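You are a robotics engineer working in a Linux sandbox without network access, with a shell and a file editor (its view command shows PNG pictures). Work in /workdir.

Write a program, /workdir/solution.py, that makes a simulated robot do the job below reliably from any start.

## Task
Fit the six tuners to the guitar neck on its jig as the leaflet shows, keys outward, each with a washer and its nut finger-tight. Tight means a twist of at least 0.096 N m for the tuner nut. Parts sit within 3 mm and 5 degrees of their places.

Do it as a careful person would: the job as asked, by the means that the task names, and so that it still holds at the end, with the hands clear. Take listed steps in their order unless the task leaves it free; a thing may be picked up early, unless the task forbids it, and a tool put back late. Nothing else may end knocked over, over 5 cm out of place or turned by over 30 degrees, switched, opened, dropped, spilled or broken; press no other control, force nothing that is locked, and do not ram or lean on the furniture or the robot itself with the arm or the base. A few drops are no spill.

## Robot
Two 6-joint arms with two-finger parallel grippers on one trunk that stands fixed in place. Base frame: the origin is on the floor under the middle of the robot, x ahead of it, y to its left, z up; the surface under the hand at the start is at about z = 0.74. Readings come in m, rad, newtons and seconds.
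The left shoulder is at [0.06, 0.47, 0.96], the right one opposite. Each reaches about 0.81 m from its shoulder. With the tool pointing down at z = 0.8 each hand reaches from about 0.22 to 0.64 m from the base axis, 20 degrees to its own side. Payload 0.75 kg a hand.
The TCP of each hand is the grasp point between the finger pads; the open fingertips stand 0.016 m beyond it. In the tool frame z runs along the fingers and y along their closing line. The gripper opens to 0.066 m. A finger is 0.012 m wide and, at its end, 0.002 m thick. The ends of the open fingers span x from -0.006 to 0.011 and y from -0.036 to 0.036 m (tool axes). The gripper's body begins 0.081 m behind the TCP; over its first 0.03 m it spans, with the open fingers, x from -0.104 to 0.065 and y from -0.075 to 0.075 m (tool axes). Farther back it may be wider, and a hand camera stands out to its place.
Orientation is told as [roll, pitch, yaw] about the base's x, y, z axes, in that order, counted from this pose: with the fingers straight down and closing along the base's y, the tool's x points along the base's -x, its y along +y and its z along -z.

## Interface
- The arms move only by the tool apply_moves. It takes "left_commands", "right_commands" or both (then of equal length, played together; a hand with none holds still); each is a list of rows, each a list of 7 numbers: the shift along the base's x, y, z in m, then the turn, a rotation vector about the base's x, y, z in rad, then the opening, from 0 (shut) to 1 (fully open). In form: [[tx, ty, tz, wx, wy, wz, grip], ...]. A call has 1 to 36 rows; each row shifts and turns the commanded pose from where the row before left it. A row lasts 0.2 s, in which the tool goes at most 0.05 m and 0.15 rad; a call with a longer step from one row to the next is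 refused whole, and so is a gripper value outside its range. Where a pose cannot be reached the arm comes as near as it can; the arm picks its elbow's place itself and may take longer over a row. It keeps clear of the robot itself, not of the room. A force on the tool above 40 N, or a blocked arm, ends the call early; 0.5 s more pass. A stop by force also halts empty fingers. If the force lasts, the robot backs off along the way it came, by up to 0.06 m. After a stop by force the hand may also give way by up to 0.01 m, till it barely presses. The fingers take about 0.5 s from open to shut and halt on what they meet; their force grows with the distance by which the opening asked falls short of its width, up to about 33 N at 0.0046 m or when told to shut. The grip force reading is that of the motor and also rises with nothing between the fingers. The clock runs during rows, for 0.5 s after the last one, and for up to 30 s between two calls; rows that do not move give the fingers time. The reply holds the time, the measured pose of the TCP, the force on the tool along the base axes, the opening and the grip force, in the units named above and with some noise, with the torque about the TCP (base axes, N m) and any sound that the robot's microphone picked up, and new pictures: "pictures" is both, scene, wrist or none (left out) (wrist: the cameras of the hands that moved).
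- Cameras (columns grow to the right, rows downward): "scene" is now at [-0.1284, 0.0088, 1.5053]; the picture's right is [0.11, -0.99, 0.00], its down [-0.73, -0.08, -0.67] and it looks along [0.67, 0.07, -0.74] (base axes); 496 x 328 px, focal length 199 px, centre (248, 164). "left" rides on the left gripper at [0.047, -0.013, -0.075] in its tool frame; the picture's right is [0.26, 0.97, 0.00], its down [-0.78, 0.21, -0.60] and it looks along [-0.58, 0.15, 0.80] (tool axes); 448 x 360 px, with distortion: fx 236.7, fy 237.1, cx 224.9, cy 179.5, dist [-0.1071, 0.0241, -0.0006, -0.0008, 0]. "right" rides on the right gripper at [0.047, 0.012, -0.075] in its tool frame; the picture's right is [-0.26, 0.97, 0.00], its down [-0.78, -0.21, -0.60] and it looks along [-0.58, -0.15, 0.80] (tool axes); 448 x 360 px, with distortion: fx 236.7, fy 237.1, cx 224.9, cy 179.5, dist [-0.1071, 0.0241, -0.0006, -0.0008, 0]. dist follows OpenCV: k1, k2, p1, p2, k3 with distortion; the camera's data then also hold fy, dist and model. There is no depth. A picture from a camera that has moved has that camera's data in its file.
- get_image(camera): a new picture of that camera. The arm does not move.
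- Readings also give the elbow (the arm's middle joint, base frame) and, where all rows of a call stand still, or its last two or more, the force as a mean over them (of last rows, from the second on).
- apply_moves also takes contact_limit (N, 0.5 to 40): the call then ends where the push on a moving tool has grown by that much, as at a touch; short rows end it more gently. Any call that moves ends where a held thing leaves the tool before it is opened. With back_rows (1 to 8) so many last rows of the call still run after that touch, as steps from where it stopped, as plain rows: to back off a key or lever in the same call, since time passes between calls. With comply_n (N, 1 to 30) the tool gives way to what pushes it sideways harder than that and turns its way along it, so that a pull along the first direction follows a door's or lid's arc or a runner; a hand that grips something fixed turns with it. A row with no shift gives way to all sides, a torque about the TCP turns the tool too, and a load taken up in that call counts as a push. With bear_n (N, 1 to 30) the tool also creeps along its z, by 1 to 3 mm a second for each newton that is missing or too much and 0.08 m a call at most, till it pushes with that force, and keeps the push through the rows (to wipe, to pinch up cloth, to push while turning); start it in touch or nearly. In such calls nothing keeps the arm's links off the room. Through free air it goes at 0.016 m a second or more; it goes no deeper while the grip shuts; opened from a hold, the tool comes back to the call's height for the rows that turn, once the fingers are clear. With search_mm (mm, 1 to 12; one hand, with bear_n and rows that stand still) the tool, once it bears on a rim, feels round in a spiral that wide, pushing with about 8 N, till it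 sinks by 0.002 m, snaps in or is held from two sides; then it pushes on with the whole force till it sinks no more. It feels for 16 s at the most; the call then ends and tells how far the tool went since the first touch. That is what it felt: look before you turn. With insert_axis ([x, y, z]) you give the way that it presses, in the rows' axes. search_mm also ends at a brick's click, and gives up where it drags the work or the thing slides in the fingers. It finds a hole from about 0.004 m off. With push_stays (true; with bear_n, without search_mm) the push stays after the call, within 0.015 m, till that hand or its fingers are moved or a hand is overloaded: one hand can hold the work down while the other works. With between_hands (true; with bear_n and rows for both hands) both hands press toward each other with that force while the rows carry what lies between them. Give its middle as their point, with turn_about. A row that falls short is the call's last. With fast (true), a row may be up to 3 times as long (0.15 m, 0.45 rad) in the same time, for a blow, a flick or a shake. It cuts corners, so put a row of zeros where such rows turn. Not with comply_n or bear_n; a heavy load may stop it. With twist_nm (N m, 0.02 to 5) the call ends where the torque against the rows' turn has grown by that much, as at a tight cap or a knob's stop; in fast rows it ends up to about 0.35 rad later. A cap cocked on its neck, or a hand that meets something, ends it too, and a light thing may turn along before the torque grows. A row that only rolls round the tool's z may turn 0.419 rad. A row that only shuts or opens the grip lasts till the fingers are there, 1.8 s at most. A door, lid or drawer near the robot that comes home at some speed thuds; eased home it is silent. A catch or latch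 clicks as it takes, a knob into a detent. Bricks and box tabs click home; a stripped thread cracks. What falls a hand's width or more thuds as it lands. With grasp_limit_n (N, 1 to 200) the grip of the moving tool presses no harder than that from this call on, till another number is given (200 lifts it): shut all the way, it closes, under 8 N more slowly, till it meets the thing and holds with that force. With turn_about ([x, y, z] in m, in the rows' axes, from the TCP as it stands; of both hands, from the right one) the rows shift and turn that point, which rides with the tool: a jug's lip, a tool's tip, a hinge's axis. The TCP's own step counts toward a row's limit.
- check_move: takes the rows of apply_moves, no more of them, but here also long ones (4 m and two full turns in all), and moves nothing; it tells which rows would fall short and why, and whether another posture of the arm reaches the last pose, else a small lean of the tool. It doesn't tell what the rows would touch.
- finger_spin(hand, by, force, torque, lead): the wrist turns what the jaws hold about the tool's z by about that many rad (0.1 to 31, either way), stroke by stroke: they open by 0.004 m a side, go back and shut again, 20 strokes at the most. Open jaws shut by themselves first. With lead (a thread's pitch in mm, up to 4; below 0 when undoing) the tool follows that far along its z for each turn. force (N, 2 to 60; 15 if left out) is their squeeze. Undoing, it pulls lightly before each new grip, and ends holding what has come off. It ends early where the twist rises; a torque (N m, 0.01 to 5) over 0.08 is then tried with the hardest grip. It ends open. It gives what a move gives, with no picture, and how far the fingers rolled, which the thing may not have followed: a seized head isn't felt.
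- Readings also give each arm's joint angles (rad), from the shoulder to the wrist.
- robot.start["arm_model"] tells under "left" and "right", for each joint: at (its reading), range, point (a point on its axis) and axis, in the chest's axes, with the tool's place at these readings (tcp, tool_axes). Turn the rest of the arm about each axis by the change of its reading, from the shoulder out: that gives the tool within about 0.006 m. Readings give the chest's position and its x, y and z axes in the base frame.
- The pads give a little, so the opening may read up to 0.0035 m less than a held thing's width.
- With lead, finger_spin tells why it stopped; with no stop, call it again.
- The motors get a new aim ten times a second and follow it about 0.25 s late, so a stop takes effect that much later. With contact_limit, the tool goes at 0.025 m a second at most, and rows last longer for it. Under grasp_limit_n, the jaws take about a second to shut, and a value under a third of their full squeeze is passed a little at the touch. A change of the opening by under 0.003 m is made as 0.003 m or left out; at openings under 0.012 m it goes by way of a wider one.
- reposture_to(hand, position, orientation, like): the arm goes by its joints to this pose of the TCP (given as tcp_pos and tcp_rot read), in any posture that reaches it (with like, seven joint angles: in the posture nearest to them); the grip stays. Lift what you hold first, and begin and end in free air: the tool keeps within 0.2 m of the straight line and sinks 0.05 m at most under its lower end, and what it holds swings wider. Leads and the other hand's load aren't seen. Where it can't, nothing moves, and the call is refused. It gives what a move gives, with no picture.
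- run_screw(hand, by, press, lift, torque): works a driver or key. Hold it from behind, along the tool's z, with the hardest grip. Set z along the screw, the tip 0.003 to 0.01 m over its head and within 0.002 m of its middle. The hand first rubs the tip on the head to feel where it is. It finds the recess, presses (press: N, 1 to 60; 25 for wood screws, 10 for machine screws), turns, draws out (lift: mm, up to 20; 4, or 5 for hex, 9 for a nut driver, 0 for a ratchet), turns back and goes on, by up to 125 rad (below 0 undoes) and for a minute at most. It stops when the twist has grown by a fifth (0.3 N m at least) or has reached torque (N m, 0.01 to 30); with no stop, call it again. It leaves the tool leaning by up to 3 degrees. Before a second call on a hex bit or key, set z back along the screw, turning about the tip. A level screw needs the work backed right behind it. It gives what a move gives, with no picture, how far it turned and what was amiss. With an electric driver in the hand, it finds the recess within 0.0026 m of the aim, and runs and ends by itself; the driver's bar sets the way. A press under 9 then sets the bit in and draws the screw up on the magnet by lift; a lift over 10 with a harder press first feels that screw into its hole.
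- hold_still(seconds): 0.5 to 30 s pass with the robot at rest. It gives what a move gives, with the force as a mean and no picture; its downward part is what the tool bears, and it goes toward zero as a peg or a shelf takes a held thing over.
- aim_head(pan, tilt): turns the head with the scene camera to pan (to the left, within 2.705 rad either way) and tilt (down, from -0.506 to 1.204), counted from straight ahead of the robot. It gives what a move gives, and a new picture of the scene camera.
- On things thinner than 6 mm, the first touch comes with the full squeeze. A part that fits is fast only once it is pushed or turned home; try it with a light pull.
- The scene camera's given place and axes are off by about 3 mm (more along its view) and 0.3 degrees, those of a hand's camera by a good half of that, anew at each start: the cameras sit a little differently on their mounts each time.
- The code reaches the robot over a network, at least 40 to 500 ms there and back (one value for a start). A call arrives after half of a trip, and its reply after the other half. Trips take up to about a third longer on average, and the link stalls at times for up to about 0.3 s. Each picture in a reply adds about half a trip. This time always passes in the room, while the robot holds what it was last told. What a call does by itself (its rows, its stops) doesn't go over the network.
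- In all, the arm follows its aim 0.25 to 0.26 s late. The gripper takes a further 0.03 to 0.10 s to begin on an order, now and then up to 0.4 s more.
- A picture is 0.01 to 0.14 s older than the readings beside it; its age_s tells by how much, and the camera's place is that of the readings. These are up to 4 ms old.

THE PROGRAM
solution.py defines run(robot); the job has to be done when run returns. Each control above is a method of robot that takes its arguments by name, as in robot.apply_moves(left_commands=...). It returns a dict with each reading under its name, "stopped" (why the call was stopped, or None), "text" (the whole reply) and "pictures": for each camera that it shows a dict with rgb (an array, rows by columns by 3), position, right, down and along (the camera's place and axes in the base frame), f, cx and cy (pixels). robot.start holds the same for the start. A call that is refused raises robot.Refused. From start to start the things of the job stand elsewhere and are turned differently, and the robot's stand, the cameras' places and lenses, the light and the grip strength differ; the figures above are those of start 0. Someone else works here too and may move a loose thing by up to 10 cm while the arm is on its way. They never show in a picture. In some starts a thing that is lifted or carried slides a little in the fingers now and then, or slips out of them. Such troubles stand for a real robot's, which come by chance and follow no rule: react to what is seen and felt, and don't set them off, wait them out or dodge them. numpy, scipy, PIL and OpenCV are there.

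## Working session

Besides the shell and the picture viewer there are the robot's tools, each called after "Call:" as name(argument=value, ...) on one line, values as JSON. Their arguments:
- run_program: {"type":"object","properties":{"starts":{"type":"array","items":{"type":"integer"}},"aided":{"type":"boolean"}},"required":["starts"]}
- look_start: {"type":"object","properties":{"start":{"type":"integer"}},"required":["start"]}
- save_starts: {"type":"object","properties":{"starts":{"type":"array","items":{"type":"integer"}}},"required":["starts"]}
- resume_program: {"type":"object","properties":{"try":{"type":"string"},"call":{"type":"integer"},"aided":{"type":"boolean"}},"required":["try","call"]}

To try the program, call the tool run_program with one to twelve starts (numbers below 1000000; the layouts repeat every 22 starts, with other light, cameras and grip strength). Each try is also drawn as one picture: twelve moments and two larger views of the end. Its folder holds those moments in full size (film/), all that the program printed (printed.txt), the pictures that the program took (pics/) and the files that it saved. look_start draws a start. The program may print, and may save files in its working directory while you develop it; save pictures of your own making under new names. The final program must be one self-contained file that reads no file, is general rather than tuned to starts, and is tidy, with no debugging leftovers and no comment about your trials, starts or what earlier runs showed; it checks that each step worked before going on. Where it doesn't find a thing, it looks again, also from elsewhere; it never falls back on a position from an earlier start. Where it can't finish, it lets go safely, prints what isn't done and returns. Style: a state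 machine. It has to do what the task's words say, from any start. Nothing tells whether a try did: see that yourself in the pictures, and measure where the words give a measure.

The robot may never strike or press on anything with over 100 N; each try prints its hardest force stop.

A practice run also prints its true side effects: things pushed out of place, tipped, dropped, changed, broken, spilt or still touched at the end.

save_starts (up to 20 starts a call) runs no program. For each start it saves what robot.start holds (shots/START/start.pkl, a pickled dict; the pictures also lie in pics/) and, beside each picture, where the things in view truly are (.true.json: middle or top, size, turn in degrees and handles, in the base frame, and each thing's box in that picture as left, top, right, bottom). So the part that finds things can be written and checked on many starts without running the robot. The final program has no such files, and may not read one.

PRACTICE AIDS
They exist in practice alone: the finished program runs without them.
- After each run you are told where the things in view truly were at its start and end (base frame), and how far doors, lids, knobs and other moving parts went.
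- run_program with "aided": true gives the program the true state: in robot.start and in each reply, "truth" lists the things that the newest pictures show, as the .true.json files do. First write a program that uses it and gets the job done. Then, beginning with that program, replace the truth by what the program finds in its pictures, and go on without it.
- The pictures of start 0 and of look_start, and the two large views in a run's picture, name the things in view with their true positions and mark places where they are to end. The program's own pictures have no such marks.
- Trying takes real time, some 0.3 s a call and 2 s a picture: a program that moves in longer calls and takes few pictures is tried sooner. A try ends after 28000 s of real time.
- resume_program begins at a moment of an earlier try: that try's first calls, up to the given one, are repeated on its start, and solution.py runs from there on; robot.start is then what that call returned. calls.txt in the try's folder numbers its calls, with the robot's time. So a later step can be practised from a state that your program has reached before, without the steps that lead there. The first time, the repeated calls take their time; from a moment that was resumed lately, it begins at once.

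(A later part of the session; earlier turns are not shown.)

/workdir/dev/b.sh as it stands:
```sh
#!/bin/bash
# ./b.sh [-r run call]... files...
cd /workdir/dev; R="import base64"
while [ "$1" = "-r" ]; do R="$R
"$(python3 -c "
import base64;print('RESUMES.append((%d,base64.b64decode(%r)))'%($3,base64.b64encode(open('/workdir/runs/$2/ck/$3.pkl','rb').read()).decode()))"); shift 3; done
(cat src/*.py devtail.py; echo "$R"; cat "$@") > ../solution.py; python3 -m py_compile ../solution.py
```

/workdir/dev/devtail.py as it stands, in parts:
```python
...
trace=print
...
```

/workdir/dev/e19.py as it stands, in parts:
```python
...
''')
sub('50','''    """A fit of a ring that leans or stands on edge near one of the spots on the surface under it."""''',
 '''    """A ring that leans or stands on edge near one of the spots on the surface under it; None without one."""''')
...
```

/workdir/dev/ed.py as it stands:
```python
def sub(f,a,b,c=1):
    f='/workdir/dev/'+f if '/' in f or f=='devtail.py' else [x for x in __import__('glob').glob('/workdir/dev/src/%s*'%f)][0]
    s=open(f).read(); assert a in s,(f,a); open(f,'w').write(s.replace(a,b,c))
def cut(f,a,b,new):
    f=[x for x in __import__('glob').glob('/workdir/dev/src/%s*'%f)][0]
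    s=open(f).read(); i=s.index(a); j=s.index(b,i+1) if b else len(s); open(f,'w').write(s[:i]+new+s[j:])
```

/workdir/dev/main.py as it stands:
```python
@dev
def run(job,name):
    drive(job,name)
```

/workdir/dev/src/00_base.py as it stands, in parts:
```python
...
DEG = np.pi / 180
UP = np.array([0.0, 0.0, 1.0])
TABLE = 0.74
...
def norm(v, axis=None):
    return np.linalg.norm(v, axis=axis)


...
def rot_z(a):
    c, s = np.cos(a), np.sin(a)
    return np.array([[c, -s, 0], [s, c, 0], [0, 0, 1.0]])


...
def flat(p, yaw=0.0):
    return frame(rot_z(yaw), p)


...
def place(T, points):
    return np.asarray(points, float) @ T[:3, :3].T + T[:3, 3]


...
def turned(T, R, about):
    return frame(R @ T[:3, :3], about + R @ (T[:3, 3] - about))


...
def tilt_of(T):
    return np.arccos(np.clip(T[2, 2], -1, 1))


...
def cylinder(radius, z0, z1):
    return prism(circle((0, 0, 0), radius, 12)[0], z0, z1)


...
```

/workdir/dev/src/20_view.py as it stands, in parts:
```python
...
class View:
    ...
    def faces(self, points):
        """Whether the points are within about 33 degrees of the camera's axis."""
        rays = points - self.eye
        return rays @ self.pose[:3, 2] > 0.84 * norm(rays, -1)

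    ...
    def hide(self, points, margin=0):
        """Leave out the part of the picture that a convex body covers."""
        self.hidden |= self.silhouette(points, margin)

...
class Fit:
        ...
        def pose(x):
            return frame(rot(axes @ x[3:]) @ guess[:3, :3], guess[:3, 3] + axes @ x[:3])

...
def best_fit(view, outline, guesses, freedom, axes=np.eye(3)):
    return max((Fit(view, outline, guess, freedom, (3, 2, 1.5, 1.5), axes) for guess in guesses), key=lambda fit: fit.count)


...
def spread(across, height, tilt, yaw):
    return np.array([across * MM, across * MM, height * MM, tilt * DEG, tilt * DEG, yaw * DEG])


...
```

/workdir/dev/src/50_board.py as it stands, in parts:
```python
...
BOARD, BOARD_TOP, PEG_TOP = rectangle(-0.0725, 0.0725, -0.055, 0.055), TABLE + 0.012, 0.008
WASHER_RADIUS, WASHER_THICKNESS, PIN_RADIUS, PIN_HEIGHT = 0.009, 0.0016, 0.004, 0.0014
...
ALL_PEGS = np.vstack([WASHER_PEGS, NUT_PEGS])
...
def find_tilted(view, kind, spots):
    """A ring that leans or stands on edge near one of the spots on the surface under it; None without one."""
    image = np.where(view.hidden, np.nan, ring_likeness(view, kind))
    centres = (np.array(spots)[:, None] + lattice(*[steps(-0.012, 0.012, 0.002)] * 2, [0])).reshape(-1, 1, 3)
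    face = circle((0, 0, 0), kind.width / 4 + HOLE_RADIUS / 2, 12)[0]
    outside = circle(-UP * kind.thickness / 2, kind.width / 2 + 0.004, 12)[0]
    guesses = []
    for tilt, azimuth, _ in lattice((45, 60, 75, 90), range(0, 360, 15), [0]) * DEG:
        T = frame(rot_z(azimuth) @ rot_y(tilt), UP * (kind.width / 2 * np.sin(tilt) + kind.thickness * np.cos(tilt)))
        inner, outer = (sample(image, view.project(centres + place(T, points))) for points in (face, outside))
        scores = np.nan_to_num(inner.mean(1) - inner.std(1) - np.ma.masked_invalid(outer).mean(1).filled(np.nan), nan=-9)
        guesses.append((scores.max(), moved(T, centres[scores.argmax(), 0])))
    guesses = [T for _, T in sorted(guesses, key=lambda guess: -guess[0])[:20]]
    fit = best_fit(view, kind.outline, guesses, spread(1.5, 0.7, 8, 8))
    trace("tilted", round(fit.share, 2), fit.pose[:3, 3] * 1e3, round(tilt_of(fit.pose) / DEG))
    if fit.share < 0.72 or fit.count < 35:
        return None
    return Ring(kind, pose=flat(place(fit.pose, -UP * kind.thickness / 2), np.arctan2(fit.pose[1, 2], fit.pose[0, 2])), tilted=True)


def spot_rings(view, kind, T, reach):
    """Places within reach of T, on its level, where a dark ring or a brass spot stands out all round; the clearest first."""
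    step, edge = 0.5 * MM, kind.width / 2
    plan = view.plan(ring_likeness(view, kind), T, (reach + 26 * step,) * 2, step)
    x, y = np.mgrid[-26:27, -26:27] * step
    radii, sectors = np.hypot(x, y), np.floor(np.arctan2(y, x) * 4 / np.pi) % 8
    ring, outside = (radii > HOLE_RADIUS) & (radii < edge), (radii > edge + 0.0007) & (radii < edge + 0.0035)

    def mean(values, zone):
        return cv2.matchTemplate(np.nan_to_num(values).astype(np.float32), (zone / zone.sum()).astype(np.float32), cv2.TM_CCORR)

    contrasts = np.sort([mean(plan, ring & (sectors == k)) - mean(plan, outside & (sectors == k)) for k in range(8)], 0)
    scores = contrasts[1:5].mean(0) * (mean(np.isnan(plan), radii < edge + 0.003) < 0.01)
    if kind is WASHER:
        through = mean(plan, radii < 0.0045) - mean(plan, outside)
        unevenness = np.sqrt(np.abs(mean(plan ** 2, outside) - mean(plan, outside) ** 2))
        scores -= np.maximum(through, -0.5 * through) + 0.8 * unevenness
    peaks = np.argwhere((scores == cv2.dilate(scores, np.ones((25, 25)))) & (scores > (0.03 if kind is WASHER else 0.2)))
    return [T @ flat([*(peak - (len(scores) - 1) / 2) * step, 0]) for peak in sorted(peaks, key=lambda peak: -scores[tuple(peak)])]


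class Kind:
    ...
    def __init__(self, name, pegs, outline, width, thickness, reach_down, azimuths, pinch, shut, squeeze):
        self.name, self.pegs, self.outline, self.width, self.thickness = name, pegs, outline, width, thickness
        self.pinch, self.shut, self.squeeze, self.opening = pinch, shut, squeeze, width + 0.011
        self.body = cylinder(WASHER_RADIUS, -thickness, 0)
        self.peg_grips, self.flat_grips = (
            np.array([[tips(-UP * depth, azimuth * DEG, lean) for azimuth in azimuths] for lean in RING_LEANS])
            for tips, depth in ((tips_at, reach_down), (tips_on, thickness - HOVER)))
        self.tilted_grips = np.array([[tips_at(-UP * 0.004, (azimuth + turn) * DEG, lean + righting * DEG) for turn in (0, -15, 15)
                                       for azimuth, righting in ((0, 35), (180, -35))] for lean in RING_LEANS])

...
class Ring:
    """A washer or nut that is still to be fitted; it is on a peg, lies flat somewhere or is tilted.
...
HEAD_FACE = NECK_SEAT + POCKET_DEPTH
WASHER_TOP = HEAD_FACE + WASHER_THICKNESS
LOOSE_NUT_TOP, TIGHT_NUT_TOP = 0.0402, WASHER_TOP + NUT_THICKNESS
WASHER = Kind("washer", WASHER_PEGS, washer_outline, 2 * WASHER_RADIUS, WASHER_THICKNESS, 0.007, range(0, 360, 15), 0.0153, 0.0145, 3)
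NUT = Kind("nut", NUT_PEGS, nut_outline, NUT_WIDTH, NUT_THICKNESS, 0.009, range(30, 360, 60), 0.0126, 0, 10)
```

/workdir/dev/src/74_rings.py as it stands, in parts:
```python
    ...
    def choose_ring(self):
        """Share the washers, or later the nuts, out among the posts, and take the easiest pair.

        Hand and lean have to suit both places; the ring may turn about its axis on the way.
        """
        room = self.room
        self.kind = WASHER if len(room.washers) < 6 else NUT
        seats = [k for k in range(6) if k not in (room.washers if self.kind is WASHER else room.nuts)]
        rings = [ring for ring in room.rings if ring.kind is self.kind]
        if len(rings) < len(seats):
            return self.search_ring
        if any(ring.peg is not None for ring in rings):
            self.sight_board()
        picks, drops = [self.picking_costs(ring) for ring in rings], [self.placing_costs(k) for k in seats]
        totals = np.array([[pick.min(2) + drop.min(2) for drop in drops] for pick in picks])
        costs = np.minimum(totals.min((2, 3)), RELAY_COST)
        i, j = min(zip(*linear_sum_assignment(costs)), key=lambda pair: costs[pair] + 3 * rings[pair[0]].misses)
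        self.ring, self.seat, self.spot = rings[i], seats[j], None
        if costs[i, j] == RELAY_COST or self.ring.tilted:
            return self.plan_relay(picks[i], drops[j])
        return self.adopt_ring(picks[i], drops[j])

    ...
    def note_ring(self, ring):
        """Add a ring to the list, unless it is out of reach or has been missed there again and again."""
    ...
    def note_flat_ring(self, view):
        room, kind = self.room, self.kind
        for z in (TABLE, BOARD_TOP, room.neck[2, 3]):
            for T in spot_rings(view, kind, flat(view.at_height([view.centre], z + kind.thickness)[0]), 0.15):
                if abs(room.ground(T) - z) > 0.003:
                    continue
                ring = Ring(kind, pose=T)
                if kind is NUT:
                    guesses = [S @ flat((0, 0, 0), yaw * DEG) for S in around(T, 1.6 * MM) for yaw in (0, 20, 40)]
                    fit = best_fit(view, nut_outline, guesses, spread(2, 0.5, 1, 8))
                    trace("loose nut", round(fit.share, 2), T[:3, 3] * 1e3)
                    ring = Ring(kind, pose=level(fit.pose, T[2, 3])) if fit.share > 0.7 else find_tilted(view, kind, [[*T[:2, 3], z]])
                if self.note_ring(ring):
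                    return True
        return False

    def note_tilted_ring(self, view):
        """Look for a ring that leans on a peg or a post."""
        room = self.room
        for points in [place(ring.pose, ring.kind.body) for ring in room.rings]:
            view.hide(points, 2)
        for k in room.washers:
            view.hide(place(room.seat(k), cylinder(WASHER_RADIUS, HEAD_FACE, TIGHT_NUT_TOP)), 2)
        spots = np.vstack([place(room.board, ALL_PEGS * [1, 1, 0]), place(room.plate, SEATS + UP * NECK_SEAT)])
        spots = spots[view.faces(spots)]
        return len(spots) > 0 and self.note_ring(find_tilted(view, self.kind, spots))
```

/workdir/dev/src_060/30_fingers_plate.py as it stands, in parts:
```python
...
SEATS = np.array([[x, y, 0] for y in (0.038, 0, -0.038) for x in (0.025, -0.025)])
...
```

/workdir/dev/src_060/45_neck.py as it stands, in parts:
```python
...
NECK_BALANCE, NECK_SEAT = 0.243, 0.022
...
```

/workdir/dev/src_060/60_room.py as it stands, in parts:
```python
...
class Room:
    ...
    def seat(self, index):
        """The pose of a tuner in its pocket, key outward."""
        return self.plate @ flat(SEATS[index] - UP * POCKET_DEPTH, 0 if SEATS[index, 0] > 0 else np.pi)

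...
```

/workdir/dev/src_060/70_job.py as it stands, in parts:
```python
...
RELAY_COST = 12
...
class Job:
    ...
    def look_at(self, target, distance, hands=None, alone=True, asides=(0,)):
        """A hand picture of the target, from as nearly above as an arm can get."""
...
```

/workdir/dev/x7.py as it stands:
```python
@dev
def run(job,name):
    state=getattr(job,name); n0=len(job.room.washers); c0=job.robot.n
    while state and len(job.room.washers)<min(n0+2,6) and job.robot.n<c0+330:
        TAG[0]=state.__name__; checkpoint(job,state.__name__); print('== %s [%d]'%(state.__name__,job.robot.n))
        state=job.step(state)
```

Call:
resume_program(try="060_start85", call=520, aided=true)

```text
start 85: the program ran to its end; ended at 1434 s after 358 calls; force stops 0; side effects: nk washer3 is still touched; picture: runs/064_start85/film.png
truly, at the start (base frame, m): guitar neck middle [0.294, 0.297, 0.754], turned -89.0 degrees; tuner middle [0.331, -0.305, 0.762], turned -91.0 degrees; fibre washer middle [0.476, -0.144, 0.761], turned -98.0 degrees; tuner middle [0.34, -0.099, 0.762], turned -164.0 degrees; fibre washer middle [0.51, -0.149, 0.761], turned -98.0 degrees; tuner middle [0.248, -0.061, 0.762], turned -32.0 degrees; fibre washer middle [0.544, -0.153, 0.761], turned -98.0 degrees; tuner middle [0.403, -0.162, 0.762], turned -178.0 degrees; fibre washer middle [0.472, -0.178, 0.761], turned -98.0 degrees; tuner middle [0.676, -0.074, 0.762], turned -87.0 degrees; fibre washer middle [0.506, -0.182, 0.761], turned -98.0 degrees; tuner middle [0.3, -0.214, 0.762], turned -119.0 degrees; fibre washer middle [0.539, -0.187, 0.761], turned -98.0 degrees; tuner nut middle [0.467, -0.212, 0.763], turned -98.0 degrees; tuner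 nut middle [0.501, -0.216, 0.763], turned -98.0 degrees; tuner nut middle [0.535, -0.221, 0.763], turned -98.0 degrees
truly, at the end (base frame, m): guitar neck middle [0.442, 0.246, 0.778], turned -90.0 degrees; tuner middle [0.403, 0.016, 0.774], turned -90.0 degrees; fibre washer middle [0.418, -0.022, 0.779], turned -82.0 degrees; tuner middle [0.482, -0.022, 0.774], turned 90.0 degrees; tuner middle [0.482, 0.054, 0.774], turned 90.0 degrees; fibre washer middle [0.547, -0.152, 0.769], turned -97.0 degrees; fibre washer middle [0.418, 0.015, 0.779], turned 135.0 degrees; tuner middle [0.403, -0.022, 0.774], turned -90.0 degrees; fibre washer middle [0.468, -0.022, 0.779], turned -83.0 degrees; tuner middle [0.482, 0.016, 0.774], turned 90.0 degrees; fibre washer middle [0.542, -0.185, 0.761], turned -97.0 degrees; tuner nut middle [0.47, -0.21, 0.763], turned -97.0 degrees; tuner nut middle [0.504, -0.214, 0.763], turned -97.0 degrees; tuner nut middle [0.466, -0.244, 0.763], turned -97.0 degrees; tuner nut middle [0.499, -0.248, 0.763], turned -97.0 degrees; peg board middle [0.506, -0.198, 0.752], turned -97.0 degrees
```

```bash
cd /workdir/dev; for r in 063_start100 064_start85; do echo "## $r"; grep -v "posts\|\['\|next_step\|in hand\|settled\|relocate" ../runs/$r/out.txt | cut -c1-135 | head -48; done
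```

```text
## 063_start100
== search_ring [387]
washer 0.00
tilted 0.49 [489.37 -14.37 786.74] 63
tilted 0.62 [ 545.73 -156.17  759.3 ] 52
tilted 0.87 [ 551.28 -159.31  759.33] 53
found washer [ 551.91 -159.23  758.85] False True
== choose_ring [396]
plan washer 5 right [ 543.68 -191.08] lean -12 yaws 42 50 cost 1.44 peg 
== pick_ring [398]
near 40 0.66 [ 0.09 -0.07 -0.49] [-0.5   1.05  1.04]
  shut 4 [-1.03  0.36  0.3 ] op 17.3 [([0.539, -0.186, 0.762], 11)]
  lifted [ 0.58 -0.75  8.9 ] op 17.3 [([0.539, -0.186, 0.771], 10)] [0.752]
== place_ring [407]
== check_washer [426]
after 0 [([0.418, -0.022, 0.779], 0)]
washer 0.78
flat 24 0.8 [ 0.25  0.36 27.62]
== choose_ring [428]
plan washer 4 right [ 551.91 -159.23] lean 12 yaws 22 350 cost 2.00 flat [ 450.   -266.67]
== pick_ring [430]
  shut 3 [-2.28 -0.03 -1.07] op 13.6 [([0.548, -0.16, 0.76], 90)]
== put_ring_off [438]
== search_ring [438]
washer 0.00
tilted 0.49 [413.6   23.96 785.57] 59
tilted 0.62 [ 547.94 -193.34  759.49] 43
tilted 0.6 [ 553.37 -165.58  761.04] 92
tilted 0.48 [480.61 -24.23 786.6 ] 62
tilted 0.28 [ 625.57 -170.03  760.61] 57
tilted 0.64 [482.17  56.13 787.1 ] 81
tilted 0.26 [ 610.29 -172.6   760.67] 62
tilted 0.2 [414.86 -38.73 786.54] 60
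tilted 0.54 [ 554.48 -163.18  760.95] 93
tilted 0.46 [479.14  14.76 785.64] 50
== look_again [492]
== choose_ring [492]
== search_ring [492]
washer 0.00
tilted 0.51 [413.41  16.   786.67] 66
tilted 0.69 [ 552.83 -163.28  759.37] 49
tilted 0.79 [ 553.64 -165.96  760.83] 93
found washer [ 553.28 -165.25  760.87] False True
== choose_ring [500]
plan washer 3 right [ 578.68 -195.43] lean -12 yaws 42 50 cost 1.72 peg 
== pick_ring [502]
near 35 0.57 [-0.41 -0.71 -0.29] [-0.62  0.68  0.19]
  shut 7 [0.51 0.25 1.16] op 17.7 [([0.573, -0.191, 0.761], 2)]
  lifted [-0.42 -0.5   7.63] op 17.7 [([0.573, -0.191, 0.769], 1)] []
## 064_start85
== search_ring [387]
washer 0.00
tilted 0.54 [465.27 -14.18 787.15] 84
found washer [484.03 -17.43 779.6 ] False False
== choose_ring [403]
plan washer 5 right [ 527.06 -177.41] lean -12 yaws 38 50 cost 1.34 peg 
== pick_ring [405]
near 6 0.1 [4.86 0.1  0.05] [-0.02 -0.04 -0.  ]
== put_ring_off [407]
== choose_ring [407]
plan washer 5 right [ 561.82 -190.03] lean -12 yaws 38 50 cost 1.48 peg 
== pick_ring [409]
near 6 0.1 [ 2.66  0.88 -0.03] [-0.02 -0.04  0.  ]
== put_ring_off [411]
== choose_ring [411]
plan washer 0 right [484.03 -17.43] lean 30 yaws -105 250 cost 1.76 flat 
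== pick_ring [413]
== put_ring_off [415]
== search_ring [415]
washer 0.00
tilted 0.64 [415.92  14.74 786.58] 60
tilted 0.67 [474.58 -16.7  785.31] 47
tilted 0.33 [ 524.74 -133.37  760.41] 63
found washer [469.82 -15.18 779.6 ] False False
== choose_ring [425]
plan washer 0 left [469.82 -15.18] lean 22 yaws 105 100 cost 1.37 flat 
== pick_ring [427]
== put_ring_off [430]
== search_ring [430]
washer 0.00
tilted 0.49 [416.71  13.79 786.54] 67
found washer [474.26  -5.87 779.6 ] False False
== choose_ring [437]
plan washer 0 left [474.26  -5.87] lean 22 yaws 105 100 cost 1.34 flat 
== pick_ring [439]
== put_ring_off [442]
== search_ring [442]
washer 0.00
tilted 0.52 [417.02  14.11 786.51] 64
found washer [474.41  -6.56 779.6 ] False False
== choose_ring [449]
plan washer 0 left [474.41  -6.56] lean 22 yaws 105 100 cost 1.34 flat 
== pick_ring [451]
== put_ring_off [454]
== search_ring [454]
washer 0.00
tilted 0.56 [416.64  13.92 786.58] 67
found washer [474.07  -6.07 779.6 ] False False
```

```bash
cd /workdir/dev; cat > e22.py <<'E'
from ed import *
sub('50','for turn in (0, -15, 15)\n','for turn in (0, -8, 8)\n')
sub('50','''    """A ring that leans or stands on edge near one of the spots on the surface under it; None without one."""''','''    """A fit of a ring that leans or stands on edge near one of the spots on the surface under it."""''')
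cut('50','    guesses = [T for _, T in sorted(guesses, key=lambda guess','def spot_rings','''    guesses = [T for _, T in sorted(guesses, key=lambda guess: -guess[0])[:20]]
    for turns in (range(0, 360, 15), range(-20, 21, 10), ()):
        fit = best_fit(view, kind.outline, guesses, spread(1.5, 0.7, 8, 8))
        guesses = [turned(fit.pose, rot_z(turn * DEG), place(fit.pose, -UP * kind.thickness / 2)) for turn in turns]
    trace("tilted", fit.count, round(fit.share, 2), fit.pose[:3, 3] * 1e3, round(tilt_of(fit.pose) / DEG), round(np.arctan2(fit.pose[1, 2], fit.pose[0, 2]) / DEG))
    return fit


''')
sub('50','''(scores > (0.03 if kind is WASHER else 0.2)))''','''(scores > least))''')
sub('50','''    peaks = np.argwhere(''','''    least = 0.2 if kind is NUT else 0.03 if T[2, 3] < TABLE + 0.005 else 0.25
    peaks = np.argwhere(''')
sub('74','for z in (TABLE, BOARD_TOP, room.neck[2, 3]):','for z in (BOARD_TOP, room.neck[2, 3], TABLE):')
sub('74','if fit.share > 0.7 else find_tilted(view, kind, [[*T[:2, 3], z]])','if fit.share > 0.7 else self.tilted_ring(view, [[*T[:2, 3], z]])')
cut('74','    def note_tilted_ring',None,'''    def note_tilted_ring(self, view):
        """Look for a ring that leans on a peg or a post."""
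        room = self.room
        spots = np.vstack([place(room.board, ALL_PEGS * [1, 1, 0]), place(room.plate, SEATS + UP * NECK_SEAT)])
        return view.faces(spots).any() and self.note_ring(self.tilted_ring(view, spots[view.faces(spots)]))

    def tilted_ring(self, view, spots):
        """The tilted ring that the picture suggests near one of the spots, after a closer look; None without one."""
        def fit_in(view, spots):
            for ring in room.rings:
                view.hide(place(ring.pose, ring.kind.body), 2)
            for k in room.washers:
                view.hide(place(room.seat(k), cylinder(WASHER_RADIUS, HEAD_FACE, TIGHT_NUT_TOP if k in room.nuts else WASHER_TOP)), 2)
            return find_tilted(view, kind, spots)

        room, kind = self.room, self.kind
        fit = fit_in(view, spots)
        if fit.share < 0.58:
            return None
        spot = min(spots, key=lambda spot: norm(spot - fit.pose[:3, 3]))
        fit = max(fit, fit_in(self.look_at(fit.pose[:3, 3], 0.13), [spot]), key=lambda fit: fit.count)
        if fit.share < 0.74 or fit.count < 35:
            return None
        return Ring(kind, pose=flat(place(fit.pose, -UP * kind.thickness / 2), np.arctan2(fit.pose[1, 2], fit.pose[0, 2])), tilted=True)

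''')
E
python3 e22.py; sed -i 's/len(job.room.washers)<min(n0+2,6) and job.robot.n<c0+330/(len(job.room.washers)<n0+1 or any(r.peg is None for r in job.room.rings) or sum(r.kind is WASHER for r in job.room.rings)+len(job.room.washers)<6) and job.robot.n<c0+260/' x7.py; ./b.sh -r 060_start100 387 x7.py
```

```text
(no output)
```

Call:
resume_program(try="060_start100", call=387, aided=true)

```text
start 100: the program ran to its end; ended at 869 s after 279 calls; force stops 0; side effects: none; picture: runs/065_start100/film.png
truly, at the start (base frame, m): guitar neck middle [0.264, 0.281, 0.754], turned -90.0 degrees; tuner middle [0.288, -0.153, 0.762], turned 168.0 degrees; fibre washer middle [0.539, -0.152, 0.761], turned -93.0 degrees; tuner middle [0.348, -0.222, 0.762], turned -84.0 degrees; fibre washer middle [0.573, -0.154, 0.761], turned -93.0 degrees; tuner middle [0.35, -0.304, 0.762], turned 136.0 degrees; fibre washer middle [0.607, -0.156, 0.761], turned -93.0 degrees; tuner middle [0.265, -0.282, 0.762], turned 62.0 degrees; fibre washer middle [0.538, -0.186, 0.761], turned -93.0 degrees; tuner middle [0.581, -0.007, 0.762], turned 139.0 degrees; fibre washer middle [0.571, -0.188, 0.761], turned -93.0 degrees; tuner middle [0.594, -0.37, 0.762], turned -144.0 degrees; fibre washer middle [0.605, -0.19, 0.761], turned -93.0 degrees; tuner nut middle [0.536, -0.22, 0.763], turned -93.0 degrees; tuner nut middle [0.57, -0.222, 0.763], turned -93.0 degrees; tuner nut middle [0.603, -0.224, 0.763], turned -93.0 degrees
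truly, at the end (base frame, m): guitar neck middle [0.442, 0.247, 0.778], turned -90.0 degrees; tuner middle [0.482, 0.016, 0.774], turned 90.0 degrees; tuner middle [0.404, 0.054, 0.774], turned -90.0 degrees; fibre washer middle [0.585, -0.058, 0.741], turned -83.0 degrees; tuner middle [0.404, -0.022, 0.774], turned -90.0 degrees; tuner middle [0.404, 0.016, 0.774], turned -90.0 degrees; peg board middle [0.57, -0.206, 0.752], turned -93.0 degrees; tuner leaflet middle [0.76, 0.183, 0.873], turned -83.0 degrees
```

```bash
cd /workdir/dev; ./b.sh -r 060_start85 520 x7.py; grep -v "posts\|\['\|next_step\|in hand\|settled\|relocate\|^near\|^washer\|place_ring\|choose_ring" ../runs/065_start100/out.txt | cut -c1-125 | head -36
```

```text
== search_ring [387]
tilted 34 0.56 [489.58 -13.06 786.88] 62 -3
tilted 37 0.61 [ 545.43 -156.09  760.36] 57 -179
tilted 51 0.84 [ 553.21 -159.55  760.06] 57 -23
found washer [ 552.59 -159.29  759.62] False True
plan washer 5 right [ 543.7  -191.04] lean -12 yaws 42 50 cost 1.44 peg 
== pick_ring [398]
  shut 11 [-1.54 -1.14 -0.44] op 17.0 [([0.537, -0.186, 0.762], 7)]
  lifted [0.24 0.63 7.94] op 17.3 [([0.538, -0.186, 0.77], 7)] [0.752]
== check_washer [430]
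after 0 [([0.418, -0.021, 0.779], 0)]
flat 23 0.7 [ 0.97  1.   27.55]
plan washer 3 right [ 577.54 -193.31] lean -12 yaws 42 50 cost 1.71 peg 
== pick_ring [434]
  shut 45 [ 0.69 -0.32  1.28] op 17.7 [([0.572, -0.188, 0.761], 4)]
  lifted [-0.15 -0.44  8.38] op 17.7 [([0.572, -0.189, 0.77], 4)] [0.752]
== check_washer [499]
after 0 [([0.419, 0.016, 0.779], 0)]
flat 24 0.73 [ 1.1   0.59 27.54]
plan washer 4 right [ 579.36 -159.22] lean 22 yaws 177 260 cost 1.81 peg 
== pick_ring [503]
  shut 7 [-0.91 -0.15  1.36] op 17.7 [([0.573, -0.154, 0.761], 0)]
  lifted [ 0.8  -1.07  8.67] op 17.7 [([0.574, -0.155, 0.77], 1)] [0.752]
== check_washer [548]
after 0 [([0.468, -0.022, 0.779], 0)]
flat 30 0.77 [-0.76  0.59 27.54]
plan washer 2 right [ 611.09 -194.93] lean 22 yaws -123 250 cost 2.04 peg 
== pick_ring [552]
  shut 10 [ 1.36 -0.4  -0.06] op 17.0 [([0.606, -0.19, 0.761], 2)]
  lifted [ 0.05 -0.96  7.45] op 17.0 [([0.606, -0.191, 0.768], 3)] [0.752]
== check_washer [589]
after 0 [([0.468, 0.016, 0.779], 0)]
flat 39 1.0 [-0.19 -0.6  27.53]
plan washer 1 right [ 613.23 -161.07] lean 22 yaws -123 260 cost 2.09 peg 
== pick_ring [593]
  shut 10 [-1.27  0.15 -0.28] op 16.3 [([0.606, -0.157, 0.762], 8)]
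```

Call:
resume_program(try="060_start85", call=520, aided=true)

```text
start 85: the program ran to its end; ended at 810 s after 74 calls; force stops 0; side effects: none; picture: runs/066_start85/film.png
truly, at the start (base frame, m): guitar neck middle [0.294, 0.297, 0.754], turned -89.0 degrees; tuner middle [0.331, -0.305, 0.762], turned -91.0 degrees; fibre washer middle [0.476, -0.144, 0.761], turned -98.0 degrees; tuner middle [0.34, -0.099, 0.762], turned -164.0 degrees; fibre washer middle [0.51, -0.149, 0.761], turned -98.0 degrees; tuner middle [0.248, -0.061, 0.762], turned -32.0 degrees; fibre washer middle [0.544, -0.153, 0.761], turned -98.0 degrees; tuner middle [0.403, -0.162, 0.762], turned -178.0 degrees; fibre washer middle [0.472, -0.178, 0.761], turned -98.0 degrees; tuner middle [0.676, -0.074, 0.762], turned -87.0 degrees; fibre washer middle [0.506, -0.182, 0.761], turned -98.0 degrees; tuner middle [0.3, -0.214, 0.762], turned -119.0 degrees; fibre washer middle [0.539, -0.187, 0.761], turned -98.0 degrees; tuner nut middle [0.467, -0.212, 0.763], turned -98.0 degrees; tuner nut middle [0.501, -0.216, 0.763], turned -98.0 degrees; tuner nut middle [0.535, -0.221, 0.763], turned -98.0 degrees
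truly, at the end (base frame, m): guitar neck middle [0.442, 0.247, 0.778], turned -90.0 degrees; tuner middle [0.404, 0.016, 0.774], turned -90.0 degrees; fibre washer middle [0.418, -0.022, 0.779], turned -82.0 degrees; tuner middle [0.482, -0.022, 0.774], turned 90.0 degrees; fibre washer middle [0.468, 0.055, 0.779], turned -143.0 degrees; tuner middle [0.482, 0.054, 0.774], turned 90.0 degrees; tuner middle [0.403, 0.054, 0.774], turned -90.0 degrees; fibre washer middle [0.419, 0.017, 0.779], turned 131.0 degrees; tuner middle [0.403, -0.022, 0.774], turned -90.0 degrees; fibre washer middle [0.467, -0.022, 0.779], turned -83.0 degrees; tuner middle [0.482, 0.016, 0.774], turned 90.0 degrees; tuner leaflet middle [0.669, 0.173, 0.873], turned -87.0 degrees; peg board middle [0.503, -0.2, 0.752], turned -97.0 degrees
```

```bash
cd /workdir/dev; grep -v "posts\|\['\|next_step\|in hand\|settled\|relocate\|^near\|^washer\|place_ring\|choose_ring" ../runs/066_start85/out.txt | cut -c1-125 | head -36
```

```text
== search_ring [520]
tilted 53 0.87 [420.44  62.59 787.07] 93 31
tilted 47 0.77 [418.79  61.89 787.34] 84 -149
found washer [419.75  62.18 787.11] False True
plan washer 0 left [419.75  62.18] lean 0 yaws -141 300 cost 1.87 flat [330.    54.17]
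== pick_ring [526]
  shut 4 [ 0.8  -1.38  1.08] op 16.0 [([0.421, 0.058, 0.787], 85)]
  lifted [0.91 0.03 8.87] op 16.0 [([0.422, 0.059, 0.795], 84)] []
== set_ring_down [538]
    down 3 [-1.95  0.99  7.31] 0
== search_ring [545]
tilted 24 0.39 [469.08  52.69 785.41] 60 -82
found washer [329.01  54.01 741.6 ] False False
plan washer 0 left [329.01  54.01] lean 12 yaws -60 100 cost 0.98 flat 
== pick_ring [554]
    down 4 [ 0.71 -0.7   1.01] 2
  shut 14 [-1.5   1.81  2.68] op 16.3 [([0.328, 0.051, 0.741], 0)]
  lifted [-1.54  0.18  7.14] op 16.3 [([0.328, 0.053, 0.748], 1)] []
== check_washer [592]
after 0 [([0.468, 0.055, 0.779], 0)]
flat 30 0.77 [-0.82  0.17 27.56]
```

```bash
cd /workdir/dev; python3 - <<'E'
from ed import *
sub('74','key=lambda pair: costs[pair] + 3 * rings[pair[0]].misses)','key=lambda pair: costs[pair] + 3 * rings[pair[0]].misses - RELAY_COST * rings[pair[0]].tilted)')
E
./b.sh main.py; rm -rf src_067; cp -r src src_067; (for i in $(seq 1 40); do sleep 60; top -bn1 | head -12 | tail -6 | awk '{printf "%s:%s ",$12,$9} END{print ""}'; done > /tmp/top.txt 2>&1 &)
```

```text
(no output)
```

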